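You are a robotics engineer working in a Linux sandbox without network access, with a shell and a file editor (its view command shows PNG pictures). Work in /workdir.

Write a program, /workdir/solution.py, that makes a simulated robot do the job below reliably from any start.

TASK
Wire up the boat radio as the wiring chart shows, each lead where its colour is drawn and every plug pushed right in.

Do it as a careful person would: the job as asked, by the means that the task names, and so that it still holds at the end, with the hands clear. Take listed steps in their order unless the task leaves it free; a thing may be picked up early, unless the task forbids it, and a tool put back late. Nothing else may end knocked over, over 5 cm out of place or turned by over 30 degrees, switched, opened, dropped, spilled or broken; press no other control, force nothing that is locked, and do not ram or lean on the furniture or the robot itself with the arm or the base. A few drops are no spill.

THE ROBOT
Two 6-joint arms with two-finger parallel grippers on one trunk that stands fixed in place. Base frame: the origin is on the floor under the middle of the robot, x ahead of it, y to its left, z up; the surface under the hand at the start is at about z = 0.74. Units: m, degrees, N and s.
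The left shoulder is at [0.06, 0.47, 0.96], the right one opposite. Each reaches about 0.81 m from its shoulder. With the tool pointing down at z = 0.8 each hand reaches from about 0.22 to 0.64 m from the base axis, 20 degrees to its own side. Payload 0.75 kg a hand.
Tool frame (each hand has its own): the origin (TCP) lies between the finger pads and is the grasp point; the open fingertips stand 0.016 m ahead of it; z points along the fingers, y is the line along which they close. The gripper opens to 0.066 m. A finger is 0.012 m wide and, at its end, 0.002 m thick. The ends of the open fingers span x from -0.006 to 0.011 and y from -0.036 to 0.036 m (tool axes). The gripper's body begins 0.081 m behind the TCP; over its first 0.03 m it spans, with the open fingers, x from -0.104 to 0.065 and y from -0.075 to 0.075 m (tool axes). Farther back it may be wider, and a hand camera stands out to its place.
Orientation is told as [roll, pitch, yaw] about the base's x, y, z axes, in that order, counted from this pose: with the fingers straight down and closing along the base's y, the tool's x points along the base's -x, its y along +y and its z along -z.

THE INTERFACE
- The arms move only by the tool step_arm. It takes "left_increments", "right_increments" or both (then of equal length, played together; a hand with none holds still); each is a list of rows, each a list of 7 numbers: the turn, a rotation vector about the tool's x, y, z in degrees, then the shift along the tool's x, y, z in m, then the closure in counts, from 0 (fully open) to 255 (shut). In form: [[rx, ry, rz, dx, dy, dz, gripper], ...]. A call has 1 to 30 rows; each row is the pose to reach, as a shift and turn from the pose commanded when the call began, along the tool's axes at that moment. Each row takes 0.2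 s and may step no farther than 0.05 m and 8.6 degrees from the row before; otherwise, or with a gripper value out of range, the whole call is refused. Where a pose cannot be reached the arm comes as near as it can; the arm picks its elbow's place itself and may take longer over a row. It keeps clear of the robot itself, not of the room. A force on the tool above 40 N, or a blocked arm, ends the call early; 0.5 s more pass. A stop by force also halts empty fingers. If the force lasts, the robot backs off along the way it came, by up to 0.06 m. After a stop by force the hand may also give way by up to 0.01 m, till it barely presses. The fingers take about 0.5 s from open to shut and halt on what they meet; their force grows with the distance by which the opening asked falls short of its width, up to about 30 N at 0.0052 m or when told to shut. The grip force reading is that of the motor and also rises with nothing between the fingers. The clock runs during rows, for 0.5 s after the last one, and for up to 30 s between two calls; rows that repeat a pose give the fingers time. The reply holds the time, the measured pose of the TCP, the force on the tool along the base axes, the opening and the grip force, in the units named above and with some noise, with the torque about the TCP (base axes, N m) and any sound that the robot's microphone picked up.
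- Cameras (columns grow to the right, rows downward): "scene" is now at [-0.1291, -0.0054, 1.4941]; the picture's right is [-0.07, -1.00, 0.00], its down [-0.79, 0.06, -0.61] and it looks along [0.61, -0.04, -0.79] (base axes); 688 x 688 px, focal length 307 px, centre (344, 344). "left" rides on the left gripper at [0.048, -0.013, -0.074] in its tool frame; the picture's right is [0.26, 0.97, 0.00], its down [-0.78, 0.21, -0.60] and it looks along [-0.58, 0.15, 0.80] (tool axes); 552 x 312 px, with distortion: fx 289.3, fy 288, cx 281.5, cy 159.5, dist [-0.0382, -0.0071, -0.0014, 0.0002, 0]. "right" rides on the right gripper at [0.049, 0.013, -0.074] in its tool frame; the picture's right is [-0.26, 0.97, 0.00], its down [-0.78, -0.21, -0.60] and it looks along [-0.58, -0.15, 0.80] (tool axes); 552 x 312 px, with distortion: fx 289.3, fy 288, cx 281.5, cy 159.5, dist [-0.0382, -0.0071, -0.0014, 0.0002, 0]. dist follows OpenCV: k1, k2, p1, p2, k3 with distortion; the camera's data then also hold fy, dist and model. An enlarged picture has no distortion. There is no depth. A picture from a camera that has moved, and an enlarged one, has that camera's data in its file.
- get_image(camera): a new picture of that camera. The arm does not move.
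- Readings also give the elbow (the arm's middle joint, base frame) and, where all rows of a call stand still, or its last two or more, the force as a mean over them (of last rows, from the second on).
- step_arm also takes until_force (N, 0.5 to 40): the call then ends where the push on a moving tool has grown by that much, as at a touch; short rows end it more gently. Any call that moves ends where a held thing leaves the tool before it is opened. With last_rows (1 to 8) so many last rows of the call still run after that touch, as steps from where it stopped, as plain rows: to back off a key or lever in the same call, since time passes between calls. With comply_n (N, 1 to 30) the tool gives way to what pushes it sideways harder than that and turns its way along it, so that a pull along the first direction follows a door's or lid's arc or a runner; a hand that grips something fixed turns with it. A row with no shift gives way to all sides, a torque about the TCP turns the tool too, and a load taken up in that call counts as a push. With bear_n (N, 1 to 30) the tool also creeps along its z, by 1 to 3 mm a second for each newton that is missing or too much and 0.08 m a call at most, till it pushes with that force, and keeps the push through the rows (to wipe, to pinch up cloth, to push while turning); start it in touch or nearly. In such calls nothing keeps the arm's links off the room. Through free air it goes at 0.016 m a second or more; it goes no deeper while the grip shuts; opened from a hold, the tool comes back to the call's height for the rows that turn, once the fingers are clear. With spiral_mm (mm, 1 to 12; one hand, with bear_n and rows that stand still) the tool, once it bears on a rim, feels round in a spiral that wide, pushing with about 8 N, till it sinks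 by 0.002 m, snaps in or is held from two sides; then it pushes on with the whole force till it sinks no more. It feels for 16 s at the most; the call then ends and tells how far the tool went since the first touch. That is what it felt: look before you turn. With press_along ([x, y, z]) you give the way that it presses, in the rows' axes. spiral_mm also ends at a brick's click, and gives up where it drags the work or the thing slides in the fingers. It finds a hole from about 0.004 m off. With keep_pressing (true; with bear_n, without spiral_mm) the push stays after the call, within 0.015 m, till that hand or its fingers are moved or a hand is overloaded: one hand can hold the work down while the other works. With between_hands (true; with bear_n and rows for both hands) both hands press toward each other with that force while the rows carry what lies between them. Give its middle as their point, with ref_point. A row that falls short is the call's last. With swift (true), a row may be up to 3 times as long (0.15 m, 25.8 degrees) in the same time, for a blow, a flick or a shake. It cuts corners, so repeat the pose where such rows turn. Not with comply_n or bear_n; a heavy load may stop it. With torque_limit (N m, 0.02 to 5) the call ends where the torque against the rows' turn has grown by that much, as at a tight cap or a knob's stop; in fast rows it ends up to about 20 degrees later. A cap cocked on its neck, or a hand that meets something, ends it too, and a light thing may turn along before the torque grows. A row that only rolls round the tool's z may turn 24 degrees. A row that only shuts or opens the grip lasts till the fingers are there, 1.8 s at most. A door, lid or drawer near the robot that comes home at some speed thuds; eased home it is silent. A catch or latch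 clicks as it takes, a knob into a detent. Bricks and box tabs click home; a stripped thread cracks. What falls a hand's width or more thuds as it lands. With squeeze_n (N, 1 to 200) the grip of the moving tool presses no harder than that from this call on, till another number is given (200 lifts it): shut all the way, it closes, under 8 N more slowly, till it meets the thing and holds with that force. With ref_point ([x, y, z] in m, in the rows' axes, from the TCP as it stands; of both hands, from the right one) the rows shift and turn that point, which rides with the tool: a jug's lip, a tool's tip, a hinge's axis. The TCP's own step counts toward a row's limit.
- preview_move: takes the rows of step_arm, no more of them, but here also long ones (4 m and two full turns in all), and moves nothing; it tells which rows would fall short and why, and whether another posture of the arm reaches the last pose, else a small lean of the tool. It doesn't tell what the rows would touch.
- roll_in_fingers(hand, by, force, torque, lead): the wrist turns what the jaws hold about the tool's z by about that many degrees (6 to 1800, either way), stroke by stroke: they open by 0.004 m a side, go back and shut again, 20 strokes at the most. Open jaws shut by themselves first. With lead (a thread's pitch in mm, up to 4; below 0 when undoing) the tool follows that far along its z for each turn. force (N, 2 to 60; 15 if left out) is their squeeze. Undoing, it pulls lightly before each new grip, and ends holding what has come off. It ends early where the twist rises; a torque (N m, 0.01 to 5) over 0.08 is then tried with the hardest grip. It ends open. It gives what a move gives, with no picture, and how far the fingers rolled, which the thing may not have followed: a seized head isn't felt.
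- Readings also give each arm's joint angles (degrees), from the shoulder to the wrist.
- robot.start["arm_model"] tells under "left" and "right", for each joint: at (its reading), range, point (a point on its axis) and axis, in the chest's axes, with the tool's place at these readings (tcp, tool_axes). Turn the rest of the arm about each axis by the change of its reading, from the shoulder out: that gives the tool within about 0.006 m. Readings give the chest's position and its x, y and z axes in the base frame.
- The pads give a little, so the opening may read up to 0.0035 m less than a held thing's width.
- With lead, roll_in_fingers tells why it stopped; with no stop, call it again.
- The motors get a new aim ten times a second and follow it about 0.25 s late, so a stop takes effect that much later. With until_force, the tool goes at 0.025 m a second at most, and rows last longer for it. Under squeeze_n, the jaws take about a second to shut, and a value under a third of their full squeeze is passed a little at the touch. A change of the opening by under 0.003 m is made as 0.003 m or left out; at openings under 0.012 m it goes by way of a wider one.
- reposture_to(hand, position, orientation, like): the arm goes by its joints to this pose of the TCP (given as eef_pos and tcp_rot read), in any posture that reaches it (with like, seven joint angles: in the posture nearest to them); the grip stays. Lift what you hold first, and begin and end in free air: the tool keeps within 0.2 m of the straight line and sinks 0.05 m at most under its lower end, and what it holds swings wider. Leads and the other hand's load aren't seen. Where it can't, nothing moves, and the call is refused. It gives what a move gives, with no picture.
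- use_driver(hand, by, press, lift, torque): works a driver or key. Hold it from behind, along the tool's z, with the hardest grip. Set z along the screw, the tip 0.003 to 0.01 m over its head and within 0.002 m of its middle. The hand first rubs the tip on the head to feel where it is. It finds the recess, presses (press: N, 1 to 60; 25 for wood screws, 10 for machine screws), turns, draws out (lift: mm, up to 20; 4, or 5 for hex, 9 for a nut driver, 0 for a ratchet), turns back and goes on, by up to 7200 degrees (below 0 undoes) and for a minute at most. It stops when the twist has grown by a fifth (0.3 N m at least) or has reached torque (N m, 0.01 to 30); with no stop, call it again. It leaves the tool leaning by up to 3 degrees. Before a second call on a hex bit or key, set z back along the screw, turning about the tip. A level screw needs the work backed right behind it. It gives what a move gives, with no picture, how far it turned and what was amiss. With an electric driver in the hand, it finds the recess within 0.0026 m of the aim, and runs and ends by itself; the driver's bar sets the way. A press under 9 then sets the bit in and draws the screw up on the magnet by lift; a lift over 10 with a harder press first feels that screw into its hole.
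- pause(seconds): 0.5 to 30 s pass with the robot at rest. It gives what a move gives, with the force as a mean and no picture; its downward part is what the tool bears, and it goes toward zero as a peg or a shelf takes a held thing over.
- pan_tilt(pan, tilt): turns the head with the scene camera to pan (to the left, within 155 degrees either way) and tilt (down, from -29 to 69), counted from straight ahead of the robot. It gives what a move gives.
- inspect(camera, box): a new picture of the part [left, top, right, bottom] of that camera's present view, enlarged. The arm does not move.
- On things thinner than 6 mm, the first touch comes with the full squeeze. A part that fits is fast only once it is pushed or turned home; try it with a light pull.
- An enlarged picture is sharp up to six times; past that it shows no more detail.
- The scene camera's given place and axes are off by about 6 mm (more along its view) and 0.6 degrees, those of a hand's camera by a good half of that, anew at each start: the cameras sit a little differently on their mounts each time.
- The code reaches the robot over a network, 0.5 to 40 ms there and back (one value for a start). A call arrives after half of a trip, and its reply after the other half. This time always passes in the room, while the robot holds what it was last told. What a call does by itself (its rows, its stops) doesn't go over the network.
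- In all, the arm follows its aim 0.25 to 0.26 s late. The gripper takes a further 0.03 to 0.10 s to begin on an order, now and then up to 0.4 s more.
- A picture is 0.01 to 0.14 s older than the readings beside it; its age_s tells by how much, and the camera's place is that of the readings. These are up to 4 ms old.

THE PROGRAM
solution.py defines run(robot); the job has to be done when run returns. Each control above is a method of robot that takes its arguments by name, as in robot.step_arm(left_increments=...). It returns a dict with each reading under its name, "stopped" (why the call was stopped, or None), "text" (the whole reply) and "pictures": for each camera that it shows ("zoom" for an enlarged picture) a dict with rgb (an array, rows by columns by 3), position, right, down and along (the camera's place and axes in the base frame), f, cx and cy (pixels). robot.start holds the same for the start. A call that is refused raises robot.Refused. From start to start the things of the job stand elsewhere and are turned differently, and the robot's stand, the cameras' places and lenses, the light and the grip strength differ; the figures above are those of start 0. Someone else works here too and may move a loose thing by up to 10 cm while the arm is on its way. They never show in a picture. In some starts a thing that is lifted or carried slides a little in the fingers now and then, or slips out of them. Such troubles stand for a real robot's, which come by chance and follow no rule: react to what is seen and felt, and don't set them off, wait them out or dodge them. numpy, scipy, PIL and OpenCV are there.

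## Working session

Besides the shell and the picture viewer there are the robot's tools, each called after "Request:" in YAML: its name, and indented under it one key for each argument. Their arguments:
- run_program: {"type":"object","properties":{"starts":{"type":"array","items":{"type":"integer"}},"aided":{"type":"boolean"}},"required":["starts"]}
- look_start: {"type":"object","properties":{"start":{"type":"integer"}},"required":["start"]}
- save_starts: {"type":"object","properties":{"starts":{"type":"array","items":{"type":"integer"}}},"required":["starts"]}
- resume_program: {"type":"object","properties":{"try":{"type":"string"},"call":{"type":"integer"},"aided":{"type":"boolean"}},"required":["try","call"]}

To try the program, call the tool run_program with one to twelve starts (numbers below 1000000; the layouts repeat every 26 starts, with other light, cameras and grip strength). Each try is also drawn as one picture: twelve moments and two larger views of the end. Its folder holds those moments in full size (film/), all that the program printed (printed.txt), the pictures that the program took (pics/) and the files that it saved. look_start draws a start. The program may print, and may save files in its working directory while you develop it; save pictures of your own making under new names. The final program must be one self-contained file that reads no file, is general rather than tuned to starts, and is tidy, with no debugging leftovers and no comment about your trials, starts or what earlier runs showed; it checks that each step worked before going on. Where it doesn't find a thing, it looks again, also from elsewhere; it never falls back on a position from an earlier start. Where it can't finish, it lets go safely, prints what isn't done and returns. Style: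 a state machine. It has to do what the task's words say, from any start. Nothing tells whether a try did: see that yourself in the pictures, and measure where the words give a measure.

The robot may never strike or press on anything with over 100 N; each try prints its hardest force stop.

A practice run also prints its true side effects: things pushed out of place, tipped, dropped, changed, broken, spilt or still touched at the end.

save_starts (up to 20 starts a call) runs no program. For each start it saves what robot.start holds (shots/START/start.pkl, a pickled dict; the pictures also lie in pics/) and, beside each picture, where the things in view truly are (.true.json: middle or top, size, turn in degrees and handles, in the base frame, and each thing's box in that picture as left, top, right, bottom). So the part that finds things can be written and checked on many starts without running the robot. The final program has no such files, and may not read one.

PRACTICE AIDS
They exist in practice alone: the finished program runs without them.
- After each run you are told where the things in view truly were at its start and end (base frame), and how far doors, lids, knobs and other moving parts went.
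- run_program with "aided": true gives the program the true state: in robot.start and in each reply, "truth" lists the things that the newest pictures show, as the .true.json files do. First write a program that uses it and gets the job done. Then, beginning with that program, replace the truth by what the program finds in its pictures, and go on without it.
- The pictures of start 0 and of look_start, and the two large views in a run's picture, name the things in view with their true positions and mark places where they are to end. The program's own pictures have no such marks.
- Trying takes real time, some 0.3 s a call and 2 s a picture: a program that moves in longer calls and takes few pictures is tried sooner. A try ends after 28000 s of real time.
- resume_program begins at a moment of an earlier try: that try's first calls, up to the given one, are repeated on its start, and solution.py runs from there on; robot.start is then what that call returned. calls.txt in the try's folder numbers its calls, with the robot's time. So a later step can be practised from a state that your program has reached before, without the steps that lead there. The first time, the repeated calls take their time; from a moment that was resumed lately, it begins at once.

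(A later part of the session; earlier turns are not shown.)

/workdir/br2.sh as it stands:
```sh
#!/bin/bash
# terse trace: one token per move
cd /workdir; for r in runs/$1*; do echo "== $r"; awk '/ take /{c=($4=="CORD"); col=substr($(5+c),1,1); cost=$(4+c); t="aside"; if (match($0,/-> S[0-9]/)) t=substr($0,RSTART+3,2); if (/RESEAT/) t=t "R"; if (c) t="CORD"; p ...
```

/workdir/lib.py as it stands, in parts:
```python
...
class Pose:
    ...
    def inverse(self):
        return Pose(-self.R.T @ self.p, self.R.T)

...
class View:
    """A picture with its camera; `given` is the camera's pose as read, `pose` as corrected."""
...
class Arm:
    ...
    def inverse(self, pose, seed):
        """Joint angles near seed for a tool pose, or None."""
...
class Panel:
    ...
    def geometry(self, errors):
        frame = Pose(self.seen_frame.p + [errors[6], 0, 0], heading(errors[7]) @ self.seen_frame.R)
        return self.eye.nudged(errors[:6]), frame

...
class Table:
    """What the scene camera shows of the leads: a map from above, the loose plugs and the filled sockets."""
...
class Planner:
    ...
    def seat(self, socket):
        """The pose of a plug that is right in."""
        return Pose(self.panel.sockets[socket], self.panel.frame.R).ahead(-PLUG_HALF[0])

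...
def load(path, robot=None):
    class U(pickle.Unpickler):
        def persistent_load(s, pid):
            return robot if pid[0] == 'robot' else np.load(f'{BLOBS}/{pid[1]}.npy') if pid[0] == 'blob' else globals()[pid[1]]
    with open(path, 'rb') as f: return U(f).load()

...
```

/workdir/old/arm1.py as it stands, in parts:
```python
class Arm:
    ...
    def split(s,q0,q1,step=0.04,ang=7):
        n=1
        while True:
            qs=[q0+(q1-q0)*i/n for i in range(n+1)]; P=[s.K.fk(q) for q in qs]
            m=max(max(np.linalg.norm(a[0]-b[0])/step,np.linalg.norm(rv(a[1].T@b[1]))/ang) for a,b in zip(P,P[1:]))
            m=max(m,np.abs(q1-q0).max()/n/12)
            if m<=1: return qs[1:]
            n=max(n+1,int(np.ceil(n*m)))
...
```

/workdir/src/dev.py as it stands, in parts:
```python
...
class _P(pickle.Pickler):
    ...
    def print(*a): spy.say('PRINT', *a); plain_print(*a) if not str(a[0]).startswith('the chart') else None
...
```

View /workdir/runs/035_start2767/film.png

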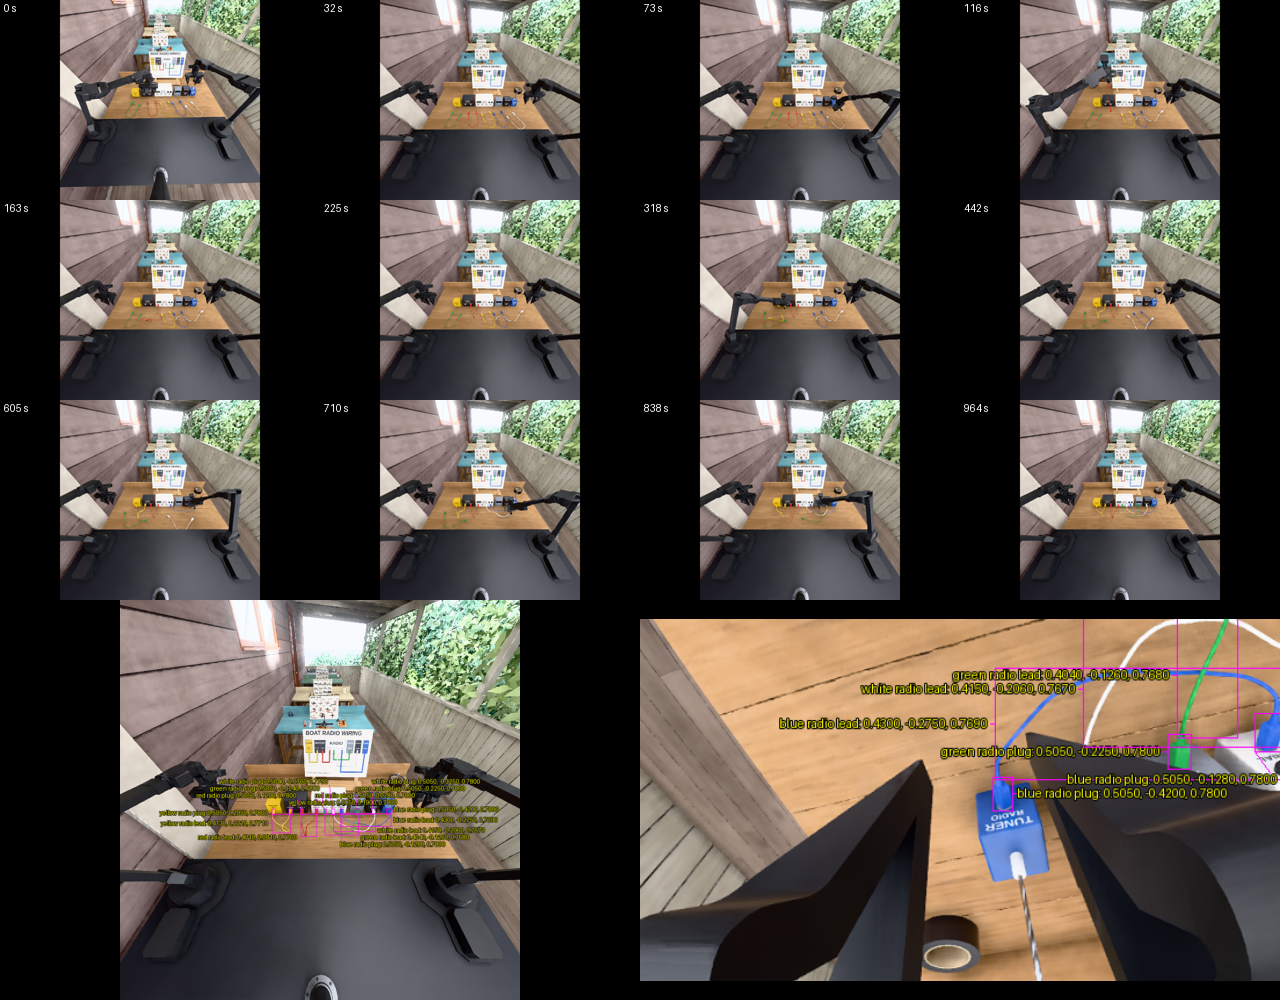

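```bash
cd /workdir && ls runs/035_start2767/pics | tail -12; cat mk.sh; ls src; cat src/z*.py 2>/dev/null | head -200; cat exp.py; cat lib.py | head -60
```

```text
620_zoom.json
620_zoom.png
623_left.json
623_left.png
629_left.json
629_left.png
647_zoom.json
647_zoom.png
648_zoom.json
648_zoom.png
649_zoom.json
649_zoom.png
#!/bin/bash
cd /workdir; cat src/[a-c]_*.py $(ls src/[d-z]_*.py 2>/dev/null) > lib.py; cat src/dev.py >> lib.py; cat lib.py ${1:-exp.py} > solution.py; python3 -c "import ast;ast.parse(open('solution.py').read())"
a_base.py
b_arm.py
c_panel.py
d_plug.py
dev.py
e_table.py
f_chart.py
g_plan.py
h_job.py
def run(robot): dev_run(robot)
"""Wires the boat radio: reads the chart, then plugs in the five leads one plug at a time.

Lengths are in metres and angles in degrees unless a name says otherwise. A plug's frame has its
origin in the middle of the plug's body and its x along the pin.
"""
import itertools
from collections import Counter
from contextlib import suppress
from dataclasses import dataclass, replace
from functools import partial

import cv2
import numpy as np
from scipy.ndimage import map_coordinates, median_filter
from scipy.optimize import least_squares
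from scipy.spatial.transform import Rotation

TABLE_Z = 0.74
SOCKET_Z = TABLE_Z + 0.04
SOCKETS = 10
SIDES = {"left": 1.0, "right": -1.0}
DOWN = np.diag([-1.0, 1.0, -1.0])
UP = np.array([0.0, 0.0, 1.0])
OPEN_WIDTH = 0.0665
MOUNT_DOUBT = np.array([0.0025, 0.0025, 0.005, 0.35, 0.35, 0.35])


# ---------------------------------------------------------------- geometry

def turn(vector):
    """Rotation matrix of a rotation vector in degrees."""
    return cv2.Rodrigues(np.radians(np.asarray(vector, float)))[0]


def turn_of(matrix):
    """Rotation vector, in degrees, of a rotation matrix."""
    return Rotation.from_matrix(matrix).as_rotvec(degrees=True)


def heading(yaw):
    return turn([0, 0, yaw])


def yaw_of(axes):
    return float(np.degrees(np.arctan2(axes[1, 0], axes[0, 0])))


def wrap(angle):
    return (angle + 180.0) % 360.0 - 180.0


def apart(a, b):
    """The level distance between two points."""
    return float(np.hypot(*(a - b)[:2]))


def hand_axes(yaw, pitch, roll=0.0):
    """Tool axes for fingers that lean forward by pitch, rolled about the level direction yaw."""
    return heading(yaw) @ turn([roll, 0, 0]) @ turn([0, -pitch, 0]) @ DOWN
```

```bash
cd /workdir && cat src/dev.py; python3 - <<'E'
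import cv2,numpy as np
ims=[cv2.imread(f'runs/035_start2767/pics/{n}_zoom.png') for n in (647,648,649)]
print([i.shape for i in ims])
cv2.imwrite('v/end2767.png',np.hstack(ims))
E
ls runs/035_start2767/pics | grep png | tr '\n' ' '
```

```text
# ---------------------------------------------------------------- dev harness
import pickle, time, traceback, os, io, hashlib, zlib, copy
np.set_printoptions(precision=4, suppress=True, linewidth=200)
BLOBS = '/workdir/blobs'


class Spy:
    def __init__(s, robot):
        s.robot, s.start, s.Refused = robot, robot.start, robot.Refused
        s.log = []; s.truth = robot.start.get('truth'); s.t = 0; s.notes = []; s.base = 0; s.lines = []; s.job = None; s.state = ''
    def __getattr__(s, name):
        if name.startswith('__'): raise AttributeError(name)
        def call(**k):
            r = getattr(s.robot, name)(**k)
            if r.get('truth'): s.truth = r['truth']
            s.t = r.get('time_s', s.t)
            keep = {a: b for a, b in r.items() if a not in ('pictures', 'truth')}
            s.log.append((name, k, keep))
            if r.get('stopped'): s.say('STOP', r['stopped'])
            if 'sound' in r and r['sound']: s.say('SOUND', r['sound'])
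            return r
        return call
    @property
    def n(s): return s.base + len(s.log)
    def say(s, *a):
        with open('trace.txt', 'a') as f: f.write('%4d %6.1f %s\n' % (s.n, s.t, ' '.join(map(str, a))))
    def plugs(s, col): return [t for t in (s.truth or []) if t['name'] == col + ' radio plug']
    def save(s): dump((s.log, s.notes), 'log.pkl')


class _P(pickle.Pickler):
    def persistent_id(s, o):
        if isinstance(o, Spy): return ('robot',)
        if isinstance(o, type) and globals().get(o.__name__) is o and o.__module__ == __name__: return ('class', o.__name__)
        if isinstance(o, np.ndarray) and o.nbytes > 100000:
            key = hashlib.md5(o.tobytes()).hexdigest() + str(o.shape[0])
            path = f'{BLOBS}/{key}.npy'
            if not os.path.exists(path):
                os.makedirs(BLOBS, exist_ok=True); np.save(path, o)
            return ('blob', key)
        return None

def dump(o, path):
    with open(path, 'wb') as f: _P(f, protocol=4).dump(o)

def load(path, robot=None):
    class U(pickle.Unpickler):
        def persistent_load(s, pid):
            return robot if pid[0] == 'robot' else np.load(f'{BLOBS}/{pid[1]}.npy') if pid[0] == 'blob' else globals()[pid[1]]
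    with open(path, 'rb') as f: return U(f).load()

def true_pose(t):
    return Pose(t['centre'], heading(t['yaw'] + 90))

def mm(v): return (np.asarray(v) * 1000).round(1)

def show(m):
    return (f"{m.cost:.1f} {m.colour} {m.plug.p[:2].round(3)} yaw{yaw_of(m.plug.R):.0f} {m.arm.side} lean{np.degrees(np.arccos(-m.grip.R[2,2])):.0f}{'B' if m.grip.R[1,1]<0 else ''} land{m.landing} -> "
            + (f"S{m.socket}{' RESEAT' * m.in_socket}" if m.socket is not None else f"{m.spot.p[:2].round(2)} yaw{yaw_of(m.spot.R):.0f}") + ('' if m.tail is None else f" tail{m.tail[:2].round(2)}"))

STATES = 'clear_view read_chart find_sockets calibrate survey look_closer choose take take_cord draw_out hoist lay_down line_up enter push_home let_go recover put_back lower report'.split()

def slim(job):
    j = copy.copy(job)
    for k in STATES: j.__dict__.pop(k, None)
    return j

def dev_run(robot, resume=None, stop_after=None, script=None, inject=None):
    global fit_plug, print
    spy = Spy(robot); plain_fit = fit_plug; plain_print = print
    def fit(view, colour, guess, doubt, reach, shown=None):
        plug, share = plain_fit(view, colour, guess, doubt, reach, shown)
        if hasattr(view, 'tool') and spy.job.move is not None:
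            job = spy.job; ts = spy.plugs(job.move.colour)
            t = min(ts, key=lambda t: np.linalg.norm(np.array(t['centre']) - plug.p)) if ts else None
            spy.notes.append(dict(kind='fit', state=spy.state, n=spy.n, view=copy.copy(view), guess=guess, doubt=doubt, reach=reach, plug=plug, share=share, truth=t,
                                  colour=job.move.colour, hold=job.hold, side=job.move.arm.side, socket=job.move.socket, width=job.move.arm.width))
            d = guess.inverse() @ plug
            spy.say('  fit share %.2f moved' % share, mm(d.p), turn_of(d.R).round(1), 'w %.1f' % (job.move.arm.width * 1000), *(['vs truth', mm(plug.p - t['centre']), round(wrap(yaw_of(plug.R) - t['yaw'] - 90), 1), round(90 + np.degrees(np.arcsin(plug.R[2, 0])) - t['tilt'], 1)] if t else []))
        return plug, share
    fit_plug = fit
    def print(*a): spy.say('PRINT', *a); plain_print(*a) if not str(a[0]).startswith('the chart') else None
    plain_shove = Job.shove
    def shove(job, *a, **k):
        r = plain_shove(job, *a, **k); arm = job.move.arm
        spy.say('  shove %.0f N' % a[1][1], 'at', mm(job.target.local((arm.tool @ job.hold).apply([PIN_TIP, 0, 0])) - [0.015, 0, 0]), 'F', arm.force.round(0), 'w %.1f' % (arm.width * 1000))
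        return r
    Job.shove = shove
    plain_locate = Panel.locate
    def locate(panel, view, reach):
        before = view.pose; r = plain_locate(panel, view, reach); job = spy.job
        if job.target is not None: spy.say('  locate', len(r[0]), 'shift', mm(job.target.local((before @ view.pose.inverse() @ job.target).p)))
        return r
    Panel.locate = locate
    if resume:
        spy.base = resume[1]; job = load('/workdir/%s/ck_%d.pkl' % resume, spy)
    else: job = Job(spy)
    spy.job = job; count = [0]
    def step(state):
        spy.state = job.first_state = state.__name__
        if spy.state in ('survey', 'choose', 'line_up', 'enter', 'recover', 'report'): dump(slim(job), 'ck_%d.pkl' % spy.n)
        spy.say(spy.state.replace('_cord', ' CORD'), show(job.move) if spy.state.startswith('take') else '')
        t0 = time.process_time()
        try: nxt = state()
        except (Trouble, spy.Refused): raise
        except Exception: spy.say(traceback.format_exc()); raise
        if spy.state == 'choose' and time.process_time() - t0 > 6: spy.say('  SLOW choose %.1f' % (time.process_time() - t0))
        if spy.state == 'calibrate': spy.say('  frame', mm(job.panel.frame.p), round(yaw_of(job.panel.frame.R), 2), mm(job.panel.sockets[[0, 4, 9]]).tolist())
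        if spy.state == 'survey':
            spy.say('  gaps', ' '.join('%d:%.1f' % (k, g * 1000) for k, g in job.table.gaps.items()), 'loose', ''.join(c[0] for c, _ in job.table.loose), 'cpu %.1f' % (time.process_time() - t0))
            if spy.truth: spy.say('  true', ' '.join('%s%.0f%s' % (t['name'][0], 505 - t['centre'][0] * 1000, '' if abs(t['tilt'] - 90) < 2 and abs(t['yaw'] + 90) < 2 else '(%.0f,%.0f)' % (t['yaw'] + 90, t['tilt'] - 90)) for t in sorted(spy.truth, key=lambda t: -t['centre'][1]) if t['name'].endswith('plug') and t['centre'][2] > 0.77))
            spy.notes.append(dict(kind='survey', n=spy.n, truth=spy.truth, views=job.table.views))
            count[0] += 1
            if stop_after and count[0] > stop_after: dump(slim(job), 'ck_%d.pkl' % spy.n); return None
        return nxt
    def traced(name):
        plain = getattr(job, name)
        def state(): return step(plain)
        state.__name__ = name
        return state
    first = getattr(job, 'first_state', 'clear_view')
    for name in STATES: setattr(job, name, traced(name))
    job.clear_view = getattr(job, first)
    if inject: inject(job, spy)
    try: script(job, spy) if script else job.run()
    except Exception: spy.say(traceback.format_exc()); raise
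    finally: spy.save()
[(688, 688, 3), (688, 688, 3), (688, 688, 3)]
000_left.png 000_right.png 000_scene.png 002_left.png 006_right.png 009_scene.png 010_zoom.png 012_scene.png 013_zoom.png 014_zoom.png 015_zoom.png 016_zoom.png 018_left.png 021_left.png 023_left.png 026_left.png 028_left.png 030_left.png 034_right.png 037_right.png 039_right.png 042_right.png 044_right.png 047_right.png 049_zoom.png 050_zoom.png 051_zoom.png 055_right.png 063_right.png 080_zoom.png 081_zoom.png 082_zoom.png 086_left.png 092_left.png 101_left.png 104_left.png 129_zoom.png 130_zoom.png 131_zoom.png 134_left.png 140_left.png 144_left.png 147_left.png 173_zoom.png 174_zoom.png 175_zoom.png 178_left.png 182_left.png 197_zoom.png 198_zoom.png 199_zoom.png 203_left.png 207_left.png 215_left.png 218_left.png 247_zoom.png 248_zoom.png 249_zoom.png 252_left.png 257_left.png 261_left.png 264_left.png 288_zoom.png 289_zoom.png 290_zoom.png 293_right.png 298_right.png 313_zoom.png 314_zoom.png 315_zoom.png 318_right.png 323_right.png 337_zoom.png 338_zoom.png 339_zoom.png 342_right.png 350_right.png 357_right.png 360_right.png 385_zoom.png 386_zoom.png 387_zoom.png 390_right.png 396_right.png 400_right.png 403_right.png 425_zoom.png 426_zoom.png 427_zoom.png 430_right.png 436_right.png 444_right.png 447_right.png 473_zoom.png 474_zoom.png 475_zoom.png 478_right.png 483_right.png 487_right.png 490_right.png 509_zoom.png 510_zoom.png 511_zoom.png 515_left.png 519_left.png 532_zoom.png 533_zoom.png 534_zoom.png 538_right.png 545_right.png 552_right.png 555_right.png 578_zoom.png 579_zoom.png 580_zoom.png 583_right.png 587_right.png 590_right.png 593_right.png 618_zoom.png 619_zoom.png 620_zoom.png 623_left.png 629_left.png 647_zoom.png 648_zoom.png 649_zoom.png 
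```

View /workdir/runs/035_start2767/pics/648_zoom.png

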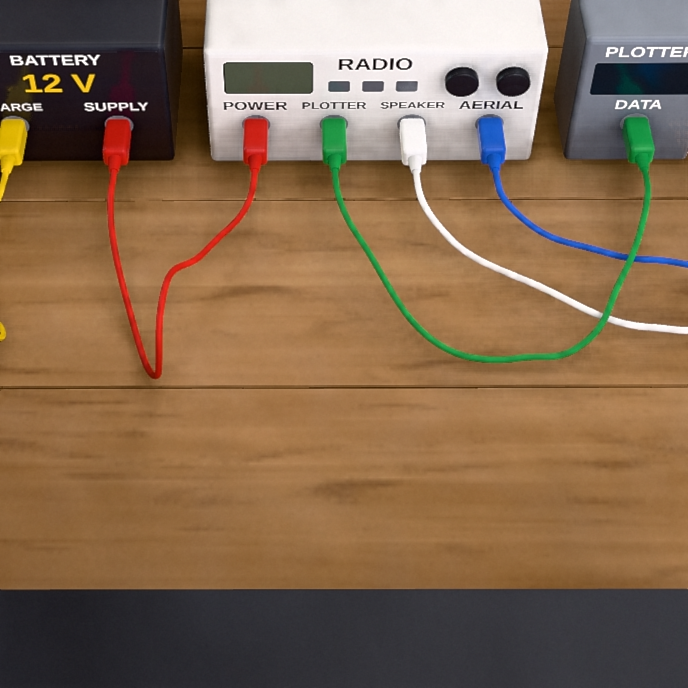

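```bash
cd /workdir && mkdir -p old/v6 && cp src/*.py old/v6/ && cp solution.py old/v6/final_solution.py && ./mk.sh && tail -2 solution.py; sed -n 500,600p runs/035_start2767/calls.txt | awk '{printf "%s:%s:%s ", $1,$2,substr($4,1,4)}'
```

```text
    finally: spy.save()
def run(robot): dev_run(robot)
500:819.9:step 501:819.9:get_ 502:821.5:step 503:823.0:step 504:823.0:get_ 505:824.7:step 506:826.2:step 507:827.6:step 508:828.9:step 509:830.6:step 510:832.6:step 511:835.1:step 512:837.6:step 513:840.1:step 514:841.7:step 515:843.0:step 516:844.7:step 517:845.8:step 518:848.4:step 519:850.9:step 520:853.4:step 521:854.8:step 522:856.1:step 523:857.6:step 524:859.1:step 525:862.0:step 526:862.1:insp 527:862.1:insp 528:862.1:insp 529:867.1:step 530:868.4:step 531:868.4:get_ 532:869.8:step 533:871.3:step 534:872.4:step 535:872.4:get_ 536:874.0:step 537:877.4:step 538:877.4:get_ 539:879.0:step 540:880.5:step 541:880.5:get_ 542:882.3:step 543:884.0:step 544:885.3:step 545:886.6:step 546:888.0:step 547:889.7:step 548:891.6:step 549:894.2:step 550:896.7:step 551:899.2:step 552:900.5:step 553:901.7:step 554:903.1:step 555:904.6:step 556:906.0:step 557:907.1:step 558:909.8:step 559:912.3:step 560:913.7:step 561:915.0:step 562:916.5:step 563:918.0:step 564:921.8:step 565:921.8:insp 566:921.8:insp 567:921.8:insp 568:925.9:step 569:927.5:step 570:927.5:get_ 571:928.8:step 572:930.1:step 573:931.7:step 574:932.8:step 575:932.8:get_ 576:935.4:step 577:937.9:step 578:940.4:step 579:941.8:step 580:942.9:step 581:944.4:step 582:945.7:step 583:947.1:step 584:948.2:step 585:950.7:step 586:953.2:step 587:955.8:step 588:957.1:step 589:958.4:step 590:960.0:step 591:961.5:step 592:964.4:step 593:964.4:insp 594:964.5:insp 595:964.5:insp 
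```

Request:
run_program:
  starts: [2767,19]
  aided: true

```text
start 2767: the program ran to its end; ended at 991 s after 616 calls; force stops 0; side effects: none; picture: runs/036_start2767/film.png
truly, at the start (base frame, m): yellow radio lead middle [0.301, -0.098, 0.743]; yellow radio plug middle [0.389, -0.018, 0.748], turned -71.0 degrees; yellow radio plug middle [0.42, -0.109, 0.748], turned -71.0 degrees; red radio lead middle [0.309, 0.079, 0.743]; red radio plug middle [0.411, 0.142, 0.748], turned -82.0 degrees; red radio plug middle [0.424, 0.047, 0.748], turned -82.0 degrees; green radio lead middle [0.295, 0.319, 0.743]; green radio plug middle [0.414, 0.33, 0.748], turned -108.0 degrees; green radio plug middle [0.384, 0.239, 0.748], turned -108.0 degrees; white radio lead middle [0.285, -0.402, 0.743]; white radio plug middle [0.354, -0.304, 0.748], turned -59.0 degrees; white radio plug middle [0.404, -0.386, 0.748], turned -59.0 degrees; blue radio lead middle [0.308, -0.237, 0.743]; blue radio plug middle [0.399, -0.159, 0.748], turned -73.0 degrees; blue radio plug middle [0.427, -0.251, 0.748], turned -73.0 degrees; wiring chart middle [0.792, -0.102, 0.948], turned -92.0 degrees
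truly, at the end (base frame, m): yellow radio lead middle [0.405, 0.236, 0.775]; yellow radio plug middle [0.505, 0.19, 0.78], turned -90.0 degrees; yellow radio plug middle [0.505, 0.295, 0.78], turned 87.0 degrees; red radio lead middle [0.402, 0.076, 0.776]; red radio plug middle [0.505, 0.028, 0.78], turned -90.0 degrees; red radio plug middle [0.505, 0.12, 0.78], turned 86.0 degrees; green radio lead middle [0.406, -0.124, 0.762]; green radio plug middle [0.505, -0.225, 0.78], turned 90.0 degrees; green radio plug middle [0.505, -0.024, 0.78], turned 90.0 degrees; white radio lead middle [0.416, -0.2, 0.759]; white radio plug middle [0.505, -0.076, 0.78], turned -90.0 degrees; white radio plug middle [0.505, -0.325, 0.78], turned -90.0 degrees; blue radio lead middle [0.429, -0.274, 0.763]; blue radio plug middle [0.505, -0.128, 0.78], turned -90.0 degrees; blue radio plug middle [0.505, -0.42, 0.78], turned -90.0 degrees
done: all ten plugs are right in

start 19: the program ran to its end; ended at 984 s after 594 calls; force stops 0; side effects: none; picture: runs/036_start19/film.png
truly, at the start (base frame, m): yellow radio lead middle [0.349, 0.108, 0.751]; yellow radio plug middle [0.468, 0.105, 0.748], turned -117.0 degrees; yellow radio plug middle [0.424, 0.02, 0.748], turned -117.0 degrees; red radio lead middle [0.255, 0.116, 0.744]; red radio plug middle [0.373, 0.14, 0.748], turned -101.0 degrees; red radio plug middle [0.352, 0.047, 0.748], turned -101.0 degrees; green radio lead middle [0.259, 0.139, 0.743]; green radio plug middle [0.357, 0.199, 0.748], turned -84.0 degrees; green radio plug middle [0.378, 0.104, 0.748], turned -84.0 degrees; white radio lead middle [0.304, -0.287, 0.743]; white radio plug middle [0.402, -0.219, 0.748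], turned -79.0 degrees; white radio plug middle [0.421, -0.313, 0.748], turned -79.0 degrees; blue radio lead middle [0.255, -0.102, 0.743]; blue radio plug middle [0.372, -0.076, 0.748], turned -101.0 degrees; blue radio plug middle [0.353, -0.17, 0.748], turned -101.0 degrees
truly, at the end (base frame, m): yellow radio lead middle [0.4, 0.251, 0.771]; yellow radio plug middle [0.505, 0.19, 0.78], turned -90.0 degrees; yellow radio plug middle [0.505, 0.295, 0.78], turned 90.0 degrees; red radio lead middle [0.402, 0.07, 0.775]; red radio plug middle [0.505, 0.028, 0.78], turned -77.0 degrees; red radio plug middle [0.505, 0.12, 0.78], turned -90.0 degrees; green radio lead middle [0.406, -0.125, 0.763]; green radio plug middle [0.505, -0.225, 0.78], turned 90.0 degrees; green radio plug middle [0.505, -0.024, 0.78], turned 90.0 degrees; white radio lead middle [0.416, -0.2, 0.759]; white radio plug middle [0.505, -0.076, 0.78], turned -90.0 degrees; white radio plug middle [0.505, -0.325, 0.78], turned -90.0 degrees; blue radio lead middle [0.43, -0.276, 0.778]; blue radio plug middle [0.505, -0.42, 0.78], turned 90.0 degrees; blue radio plug middle [0.505, -0.128, 0.78], turned -90.0 degrees
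done: all ten plugs are right in
```

```bash
cd /workdir && cat > solution.py <<'E'
def run(robot):
    r = robot.get_image(camera="scene")
    for t in r["truth"]:
        if t["name"].endswith("plug"): print({k: v for k, v in t.items() if k != "box"})
    robot.inspect(camera="scene", box=[300, 290, 416, 406])
E
python3 - <<'E'
import cv2,numpy as np,json
tiles=[]
for n in (338,386,426,474,510,533,579,619,648):
    im=cv2.imread(f'runs/035_start2767/pics/{n}_zoom.png')
    c=cv2.resize(im[100:190,310:520],None,fx=3,fy=3,interpolation=cv2.INTER_CUBIC)
    cv2.putText(c,str(n),(5,260),0,0.8,(0,255,255),2); tiles.append(c)
tiles.append(np.zeros_like(tiles[0]))
cv2.imwrite('v/w2767.png',np.vstack([np.hstack(tiles[i:i+2]) for i in range(0,10,2)]))
E
grep -n inspect runs/035_start2767/calls.txt | awk '{printf "%s ", $1}'
```

```text
9:9 12:12 13:13 14:14 15:15 42:42 43:43 44:44 67:67 68:68 69:69 107:107 108:108 109:109 145:145 146:146 147:147 167:167 168:168 169:169 212:212 213:213 214:214 250:250 251:251 252:252 273:273 274:274 275:275 296:296 297:297 298:298 341:341 342:342 343:343 379:379 380:380 381:381 425:425 426:426 427:427 460:460 461:461 462:462 482:482 483:483 484:484 526:526 527:527 528:528 565:565 566:566 567:567 593:593 594:594 595:595 
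```

View /workdir/v/w2767.png

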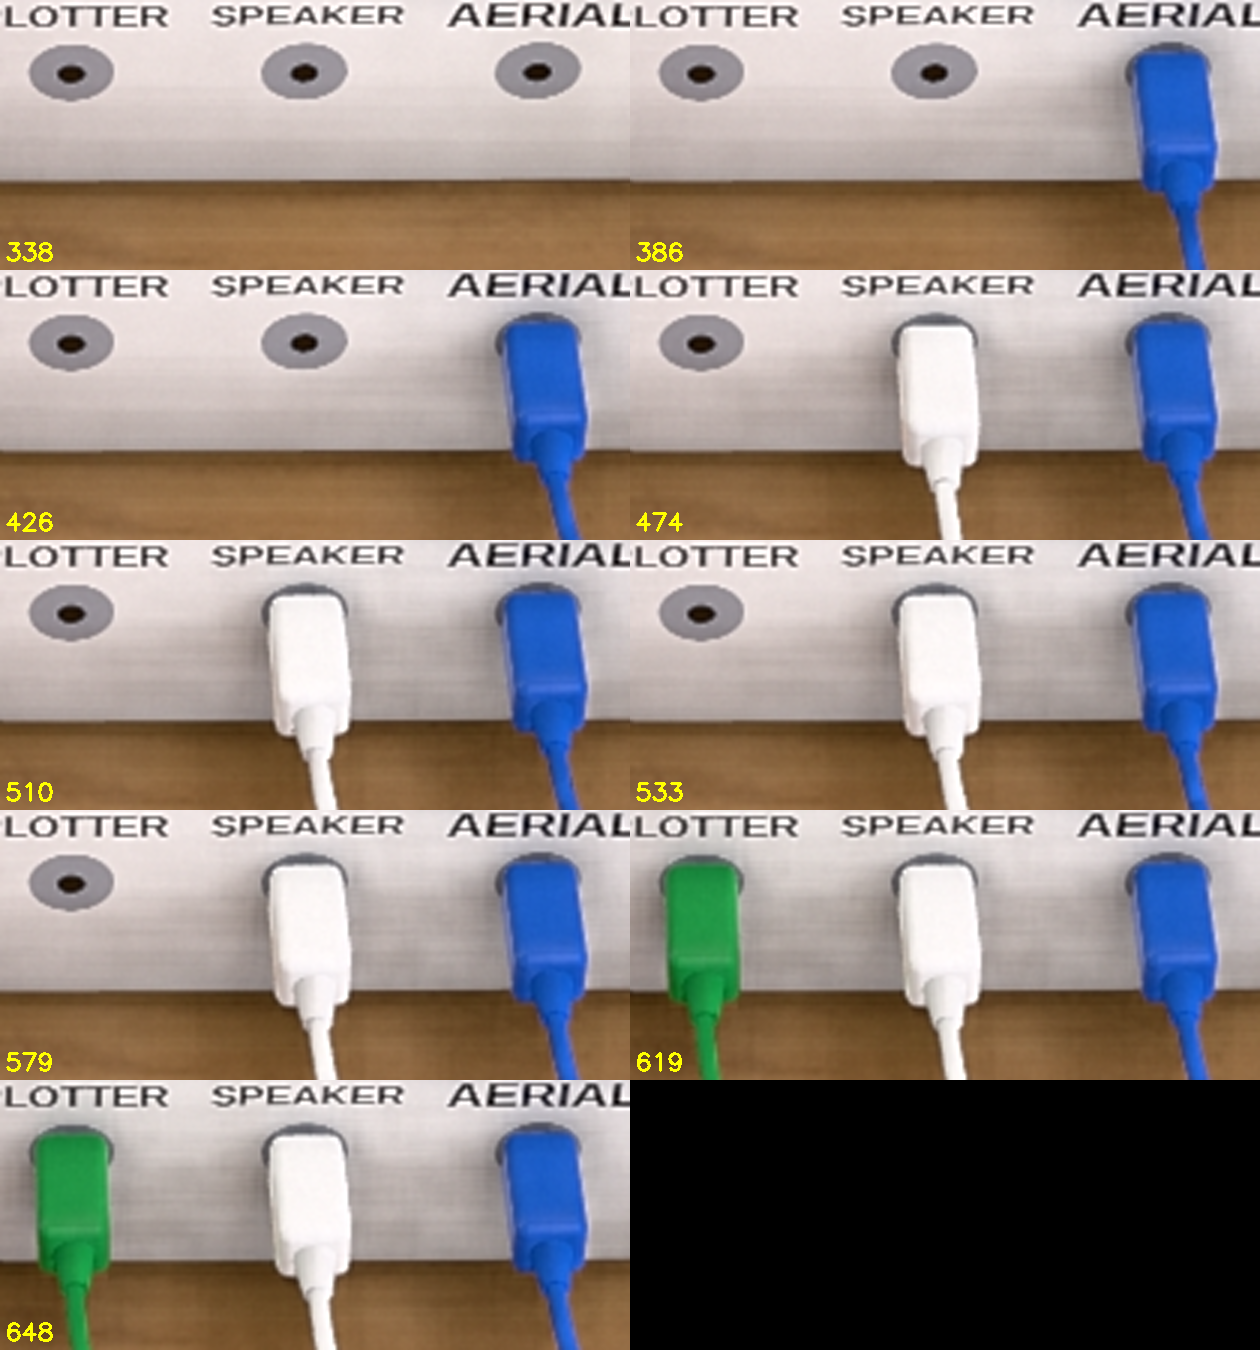

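Request:
resume_program:
  try: "035_start2767"
  call: 595
  aided: true

```text
start 2767: the program ran to its end; ended at 965 s after 2 calls; force stops 0; side effects: none; picture: runs/037_start2767/film.png
truly, at the start (base frame, m): yellow radio lead middle [0.301, -0.098, 0.743]; yellow radio plug middle [0.389, -0.018, 0.748], turned -71.0 degrees; yellow radio plug middle [0.42, -0.109, 0.748], turned -71.0 degrees; red radio lead middle [0.309, 0.079, 0.743]; red radio plug middle [0.411, 0.142, 0.748], turned -82.0 degrees; red radio plug middle [0.424, 0.047, 0.748], turned -82.0 degrees; green radio lead middle [0.295, 0.319, 0.743]; green radio plug middle [0.414, 0.33, 0.748], turned -108.0 degrees; green radio plug middle [0.384, 0.239, 0.748], turned -108.0 degrees; white radio lead middle [0.285, -0.402, 0.743]; white radio plug middle [0.354, -0.304, 0.748], turned -59.0 degrees; white radio plug middle [0.404, -0.386, 0.748], turned -59.0 degrees; blue radio lead middle [0.308, -0.237, 0.743]; blue radio plug middle [0.399, -0.159, 0.748], turned -73.0 degrees; blue radio plug middle [0.427, -0.251, 0.748], turned -73.0 degrees; wiring chart middle [0.792, -0.102, 0.948], turned -92.0 degrees
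truly, at the end (base frame, m): yellow radio lead middle [0.413, 0.222, 0.771]; yellow radio plug middle [0.505, 0.19, 0.78], turned -90.0 degrees; yellow radio plug middle [0.505, 0.295, 0.78], turned 74.0 degrees; red radio lead middle [0.401, 0.081, 0.776]; red radio plug middle [0.505, 0.028, 0.78], turned -90.0 degrees; red radio plug middle [0.505, 0.12, 0.78], turned 87.0 degrees; green radio lead middle [0.404, -0.126, 0.768]; green radio plug middle [0.505, -0.225, 0.78], turned 90.0 degrees; green radio plug middle [0.505, -0.024, 0.78], turned 90.0 degrees; white radio lead middle [0.415, -0.206, 0.767]; white radio plug middle [0.505, -0.325, 0.78], turned 90.0 degrees; white radio plug middle [0.504, -0.076, 0.779], turned -89.0 degrees; blue radio lead middle [0.43, -0.275, 0.769]; blue radio plug middle [0.505, -0.42, 0.78], turned 90.0 degrees; blue radio plug middle [0.505, -0.128, 0.78], turned -90.0 degrees
{'name': 'yellow radio plug', 'centre': [0.505, 0.19, 0.78], 'size': [0.016, 0.016, 0.05], 'yaw': -90.0, 'tilt': 90, 'foot_top_z': [0.772, 0.788]}
{'name': 'yellow radio plug', 'centre': [0.505, 0.295, 0.78], 'size': [0.016, 0.016, 0.05], 'yaw': 74.0, 'tilt': 90, 'foot_top_z': [0.772, 0.788]}
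{'name': 'red radio plug', 'centre': [0.505, 0.028, 0.78], 'size': [0.016, 0.016, 0.05], 'yaw': -90.0, 'tilt': 90, 'foot_top_z': [0.772, 0.788]}
{'name': 'red radio plug', 'centre': [0.505, 0.12, 0.78], 'size': [0.016, 0.016, 0.05], 'yaw': 87.0, 'tilt': 90, 'foot_top_z': [0.772, 0.788]}
{'name': 'green radio plug', 'centre': [0.505, -0.225, 0.78], 'size': [0.016, 0.016, 0.05], 'yaw': 90.0, 'tilt': 90, 'foot_top_z': [0.772, 0.788]}
{'name': 'green radio plug', 'centre': [0.505, -0.024, 0.78], 'size': [0.016, 0.016, 0.05], 'yaw': 90.0, 'tilt': 90, 'foot_top_z': [0.772, 0.788]}
{'name': 'white radio plug', 'centre': [0.505, -0.325, 0.78], 'size': [0.016, 0.016, 0.05], 'yaw': 90.0, 'tilt': 90, 'foot_top_z': [0.771, 0.789]}
{'name': 'white radio plug', 'centre': [0.504, -0.076, 0.779], 'size': [0.016, 0.016, 0.05], 'yaw': -89.0, 'tilt': 92, 'foot_top_z': [0.771, 0.788]}
{'name': 'blue radio plug', 'centre': [0.505, -0.42, 0.78], 'size': [0.016, 0.016, 0.05], 'yaw': 90.0, 'tilt': 90, 'foot_top_z': [0.769, 0.791]}
{'name': 'blue radio plug', 'centre': [0.505, -0.128, 0.78], 'size': [0.016, 0.016, 0.05], 'yaw': -90.0, 'tilt': 90, 'foot_top_z': [0.772, 0.788]}
```

```bash
cd /workdir && ./mk.sh && ./br2.sh 036; ./br2.sh 034 | grep -v "^==" | awk 'NR%2==0' ; ./br2.sh 033 | grep -v "^==" | awk 'NR%2==0'; cat > t33.py <<'E'
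import sys,glob,json; sys.path.insert(0,'.')
from lib import *
import lib
def pic(path):
    d=json.load(open(path+'.json')); d['rgb']=cv2.imread(path+'.png')[...,::-1]; return d
ck=sorted(glob.glob('runs/036_start2767/ck_*.pkl'),key=lambda s:int(s.split('_')[-1][:-4]))[-1]
job=load(ck); P=job.panel
for n in (473,509,532,578,618,647):
    views=[]
    for k in range(3):
        v=View(pic(f'runs/035_start2767/pics/{n+k}_zoom')); v.pose=P.geometry(P.errors)[0]@P.eye.inverse()@v.given; views.append(v)
    T=Table(views,P,job.wiring,{k:job.planner.seat(k) for k in range(10)})
    print(n,{k:round(g*1000,2) for k,g in T.gaps.items()})
for n in ('623_left','629_left'): print(pic('runs/035_start2767/pics/'+n)['position'])
E
python3 t33.py
```

```text
== runs/036_start19
 45:baside 70:baside 95:wS5 139:wS8 180:bS6 223:bS9 259:yaside 281:yaside 303 498.9 SLOW choose 10.4 303:gaside 326:gaside 349:gS7 393:gS4 433:yS1 474:yS0 512:rS2 555:rS3 !!done: all ten plugs are right in
 gaps 0:-0.2 1:0.1 2:-0.1 3:-0.2 4:-0.2 5:-0.4 6:-0.3 7:-0.4 8:-0.5 9:-0.5 loose cpu 1.0
== runs/036_start2767
 44:waside 67:rS3 109:rS2 149:gaside 172:yS1 216:yS0 255:waside 278:baside 300:bS6 340:bS9 375:wS8 417:wS5 457:gaside 479:gS7 523:gS4 563:yS0R 589:yS1R !!done: all ten plugs are right in
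 gaps 0:0.7 1:1.1 2:0.2 3:0.2 4:0.2 5:-0.4 6:-0.0 7:0.0 8:-0.3 9:-0.4 loose cpu 1.0
 gaps 0:-0.3 1:1.1 2:0.4 3:0.4 4:0.5 5:-0.3 6:0.0 7:-0.1 8:-0.2 9:-0.4 loose cpu 1.0
 gaps 0:0.6 1:1.3 2:0.4 3:0.1 4:0.1 5:-0.4 6:-0.3 7:-0.0 8:-0.1 9:-0.7 loose cpu 1.0
 gaps 0:-0.1 1:0.9 2:0.1 3:0.1 4:0.0 5:-0.5 6:-0.2 7:-0.0 8:-0.8 9:-0.5 loose cpu 0.9
 gaps 0:0.7 1:0.6 2:-0.2 3:-0.2 4:0.4 5:-0.3 6:-0.4 7:-0.1 8:-0.7 9:-0.6 loose cpu 1.2
 gaps 0:0.7 1:0.0 2:-0.5 3:-0.1 4:0.0 5:-0.5 6:-0.4 7:-0.4 8:-0.5 9:-0.6 loose cpu 1.0
 gaps 0:1.3 1:1.1 2:0.4 3:0.3 4:0.4 5:-0.2 6:-0.1 7:-0.3 8:-0.7 9:-0.3 loose cpu 1.3
 gaps 0:-0.1 1:1.1 2:0.2 3:0.3 4:0.3 5:-0.1 6:-0.5 7:-0.1 8:0.1 9:-0.5 loose cpu 1.1
 gaps 0:1.3 1:1.3 2:0.2 3:0.3 4:0.1 5:-0.5 6:-0.2 7:-0.0 8:-0.6 9:-0.6 loose cpu 1.1
 gaps 0:0.8 1:0.2 2:-0.2 3:0.3 4:0.3 5:-0.3 6:-0.2 7:-0.1 8:-0.6 9:-0.7 loose cpu 1.0
 gaps 0:-0.1 1:1.1 2:-0.0 3:0.2 4:0.2 5:-0.3 6:-0.0 7:-0.1 8:-0.3 9:-0.1 loose cpu 1.1
 gaps 0:1.1 1:1.3 2:0.4 3:0.4 4:0.2 5:-0.2 6:-0.0 7:-0.1 8:-0.2 9:-0.5 loose cpu 1.3
 gaps 0:-0.3 1:1.0 2:-0.2 3:0.2 4:-0.0 5:-0.6 6:-0.2 7:-0.5 8:-0.8 9:-0.4 loose cpu 1.0
 gaps 0:-0.1 1:0.9 2:0.3 3:-0.0 4:0.3 5:-0.5 6:-0.2 7:-0.2 8:-0.7 9:-0.6 loose cpu 1.1
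 gaps 0:-0.3 1:0.3 2:-0.0 3:0.2 4:0.2 5:-0.3 6:-0.2 7:-0.3 8:-0.5 9:-0.5 loose cpu 1.0
 gaps 0:0.9 1:1.2 2:-0.2 3:0.0 4:0.5 5:-0.3 6:-0.3 7:-0.4 8:-0.5 9:-0.6 loose cpu 1.1
 gaps 0:0.1 1:1.3 2:-0.1 3:0.2 4:-0.0 5:-0.5 6:-0.1 7:-0.5 8:-0.5 9:-0.7 loose cpu 1.0

 gaps 0:0.6 1:0.9 2:-0.1 3:-0.1 4:-0.9 5:-0.7 6:-0.4 7:-0.5 8:-0.7 9:-0.6 loose cpu 0.9
 gaps 0:0.7 1:1.3 2:0.3 3:0.1 4:0.6 5:-0.3 6:0.1 7:-0.1 8:-0.5 9:-0.2 loose cpu 1.1
 gaps 0:0.3 1:-0.0 2:-0.3 3:-0.1 4:-0.3 5:-0.5 6:-0.3 7:-0.1 8:-0.7 9:-0.6 loose cpu 0.8
 gaps 0:1.0 1:1.2 2:-0.1 3:0.2 4:0.2 5:-0.6 6:-0.1 7:-0.4 8:-0.7 9:-0.6 loose cpu 1.0
 gaps 0:0.9 1:0.9 2:-0.1 3:-0.0 4:-0.0 5:-0.6 6:-0.4 7:-0.3 8:-0.8 9:-0.4 loose cpu 1.1
 gaps 0:0.7 1:1.2 2:0.2 3:0.2 4:0.2 5:-0.2 6:0.2 7:-0.1 8:0.0 9:-0.5 loose cpu 1.0
 gaps 0:0.5 1:1.0 2:0.1 3:-0.0 4:0.6 5:-0.2 6:-0.2 7:0.4 8:-0.6 9:-0.3 loose cpu 0.9
473 {0: np.float64(0.46), 1: np.float64(1.27), 2: np.float64(0.31), 3: np.float64(-0.01), 5: np.float64(0.58), 6: np.float64(-0.25), 9: np.float64(-0.72)}
509 {0: np.float64(0.47), 1: np.float64(1.31), 2: np.float64(0.27), 3: np.float64(0.02), 5: np.float64(0.35), 6: np.float64(-0.2), 8: np.float64(-0.25), 9: np.float64(-0.6)}
532 {0: np.float64(0.47), 1: np.float64(1.42), 2: np.float64(0.3), 3: np.float64(-0.01), 5: np.float64(0.34), 6: np.float64(-0.21), 8: np.float64(-0.17), 9: np.float64(-0.76)}
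578 {0: np.float64(0.47), 1: np.float64(1.4), 2: np.float64(0.35), 3: np.float64(-0.02), 5: np.float64(0.34), 6: np.float64(-0.19), 7: np.float64(-0.14), 8: np.float64(-0.29), 9: np.float64(-0.55)}
618 {0: np.float64(0.47), 1: np.float64(1.4), 2: np.float64(0.3), 3: np.float64(-0.02), 4: np.float64(0.08), 5: np.float64(0.35), 6: np.float64(-0.19), 7: np.float64(-0.15), 8: np.float64(-0.24), 9: np.float64(-0.63)}
647 {0: np.float64(0.52), 1: np.float64(0.93), 2: np.float64(0.31), 3: np.float64(-0.02), 4: np.float64(0.24), 5: np.float64(0.31), 6: np.float64(-0.27), 7: np.float64(-0.24), 8: np.float64(-0.23), 9: np.float64(-0.72)}
[0.4079, 0.1894, 0.8634]
[0.4299, 0.1906, 0.8351]
```

```bash
cd /workdir && sed -n 381,426p runs/035_start2767/calls.txt | awk '{printf "%s:%.1f:%s ", $1,$2-p,substr($4,1,4); p=$2}'; echo; awk '$1>=417 && $1<=457' runs/036_start2767/trace.txt | cut -c1-170
```

```text
381:613.6:insp 382:4.8:step 383:1.4:step 384:0.0:get_ 385:1.3:step 386:1.3:step 387:1.4:step 388:1.5:step 389:1.1:step 390:0.0:get_ 391:1.6:step 392:5.1:step 393:3.1:step 394:2.6:step 395:2.3:step 396:2.5:step 397:0.0:get_ 398:1.6:step 399:1.6:step 400:0.0:get_ 401:1.7:step 402:1.5:step 403:1.3:step 404:1.7:step 405:2.0:step 406:2.5:step 407:2.5:step 408:2.6:step 409:2.5:step 410:2.5:step 411:2.6:step 412:1.3:step 413:1.1:step 414:1.5:step 415:1.9:step 416:1.4:step 417:1.3:step 418:1.1:step 419:2.7:step 420:1.4:step 421:1.1:step 422:1.5:step 423:1.5:step 424:3.6:step 425:0.0:insp 426:0.0:insp 
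 417  675.2   gaps 0:1.3 1:1.1 2:0.2 3:0.2 6:0.0 8:-0.8 9:-0.3 loose ggw cpu 1.1
 417  675.2   true y0(252,0) y0 r0(178,0) r0 b0 w0 b0
 417  675.2 choose 
 417  675.2 take 0.7 white [ 0.41  -0.129] yaw60 right lean25 land0.0 -> S5
 420  681.4   fit share 1.00 moved [ 0.3 -0.2  0.4] [ 0.8 -0.4  1. ] w 30.0 vs truth [ 1.  -3.6  0.4] 0.3 0.4
 424  685.9   fit share 1.00 moved [-1.7  0.   0.9] [0.2 0.7 0.3] w 14.8 vs truth [ 0.9 -4.3  1.1] -1.2 -0.8
 424  685.9 draw_out 
 424  685.9 line_up 
 427  691.0   fit share 0.92 moved [ 0.2 -0.1 -0. ] [-0.   0.4  0.2] w 14.8 vs truth [ 1.2 -4.   0.2] -1.1 -0.6
 430  694.1   fit share 0.96 moved [-0.1  0.   0.1] [ 0.  -0.1 -0. ] w 14.8 vs truth [ 1.2 -3.9  0.9] -0.9 -1.2
 430  694.1   locate 2 shift [-0.6 -0.2  0.3]
 430  694.1 enter 
 436  703.1   shove 0 N at [ 2.2 -0.1  0.1] F [-8. -8.  3.] w 14.8
 437  705.1   shove 10 N at [5.8 0.3 0.1] F [-6.  6.  1.] w 14.8
 437  705.1 push_home 
 438  707.6   shove 16 N at [ 8.   0.5 -0.5] F [-9.  7. -1.] w 14.8
 439  710.1   shove 22 N at [10.9  0.2 -0.8] F [-13.   8.  -1.] w 14.8
 440  712.6   shove 23 N at [12.5  0.2 -0.3] F [-15.   8.  -0.] w 14.8
 441  715.2   shove 23 N at [13.1  0.1 -0.2] F [-17.   6.   1.] w 14.8
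 447  724.3   shove 16 N at [ 9.5 -0.1 -0. ] F [-12.   5.   0.] w 14.8
 448  726.9   shove 22 N at [10.5  0.1  0.2] F [-18.   5.   1.] w 14.8
 449  729.4   shove 23 N at [11.5 -0.1  0.2] F [-18.   5.   1.] w 14.8
 449  729.4 let_go 
 452  733.5 survey 
 457  738.7   gaps 0:1.2 1:1.1 2:0.2 3:0.2 5:-0.4 6:-0.1 8:-0.3 9:-0.3 loose gg cpu 1.1
 457  738.7   true y0(252,0) y0 r0(178,0) r0 w0 b0 w0 b0
 457  738.7 choose 
 457  738.7 take 6.4 green [0.33  0.172] yaw-62 left lean15 land0.0 -> [ 0.35 -0.08] yaw-55 tail[0.39 0.2 ]
```

```bash
cd /workdir && grep -h -E "^ *[0-9]+ +[0-9.]+ +true" runs/0{1,2,3}*/trace.txt | grep -E "[a-z][1-9]|\(" | sed 's/^ *[0-9]* *[0-9.]* *true//' | tr ' ' '\n' | grep -E "[a-z][1-9]|\(" | sort | uniq -c | sort -rn | head -30; ls runs | tr '\n' ' ' | cut -c1-1500; df -h /workdir | tail -1
```

```text
    144 g0(180,0)
    139 r0(180,0)
    105 y0(180,0)
     85 b0(180,0)
     57 w0(180,0)
     34 (-0.33,
     30 (-0.13,
     26 g0(180,1)
     25 (-0.02,
     24 w1
     22 (-0.42,
     21 (0.03,
     20 (-0.08,
     19 [(0.19,
     15 y0(15,0)
     13 y0(59,0)
     12 r0(160,0)
     12 r0(139,0)
     11 g0(8,0)
     10 y1(182,0)
     10 y1(180,1)
     10 (0.12,
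      9 r0(178,0)
      9 b1(181,1)
      9 b1(-4,1)
      9 [(0.12,
      9 [(0.03,
      8 g1(-3,3)
      7 y0(57,0)
      7 y0(252,0)
002_start1 003_start0 004_start0 005_start0 006_start0 007_start0 008_start0 009_start1 010_start0 010_start1 010_start3 010_start7 011_start0 011_start2 011_start4 011_start5 012_start2 013_start2 014_start2 015_start2 016_start5 017_start2 018_start2 019_start2 020_start0 020_start2 021_start1 021_start3 022_start1 023_start1 024_start1 025_start1 025_start3 026_start4 026_start5 026_start6 026_start7 026_start8 026_start9 027_start10 027_start11 027_start12 027_start13 027_start14 027_start5 028_start10 028_start14 028_start15 028_start16 028_start17 028_start18 029_start16 030_start107 030_start134 030_start161 030_start26 030_start53 030_start80 031_start161 032_start32 032_start33 032_start34 032_start35 032_start36 032_start37 033_start112 033_start139 033_start166 033_start193 033_start220 033_start247 033_start274 033_start301 033_start328 033_start355 033_start58 033_start85 034_start1001 034_start10011 034_start11012 034_start2002 034_start220 034_start3007 034_start4010 034_start5011 034_start6011 034_start7012 034_start8011 034_start9012 035_start19 035_start2602 035_start2630 035_start2659 035_start2686 035_start2713 035_start2740 035_start2767 035_start2797 035_start2808 035_start2839 035_start2874 036_start19 036_start2767 037_start2767 
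/dev/vda        252G   20G   62G  24% /
```

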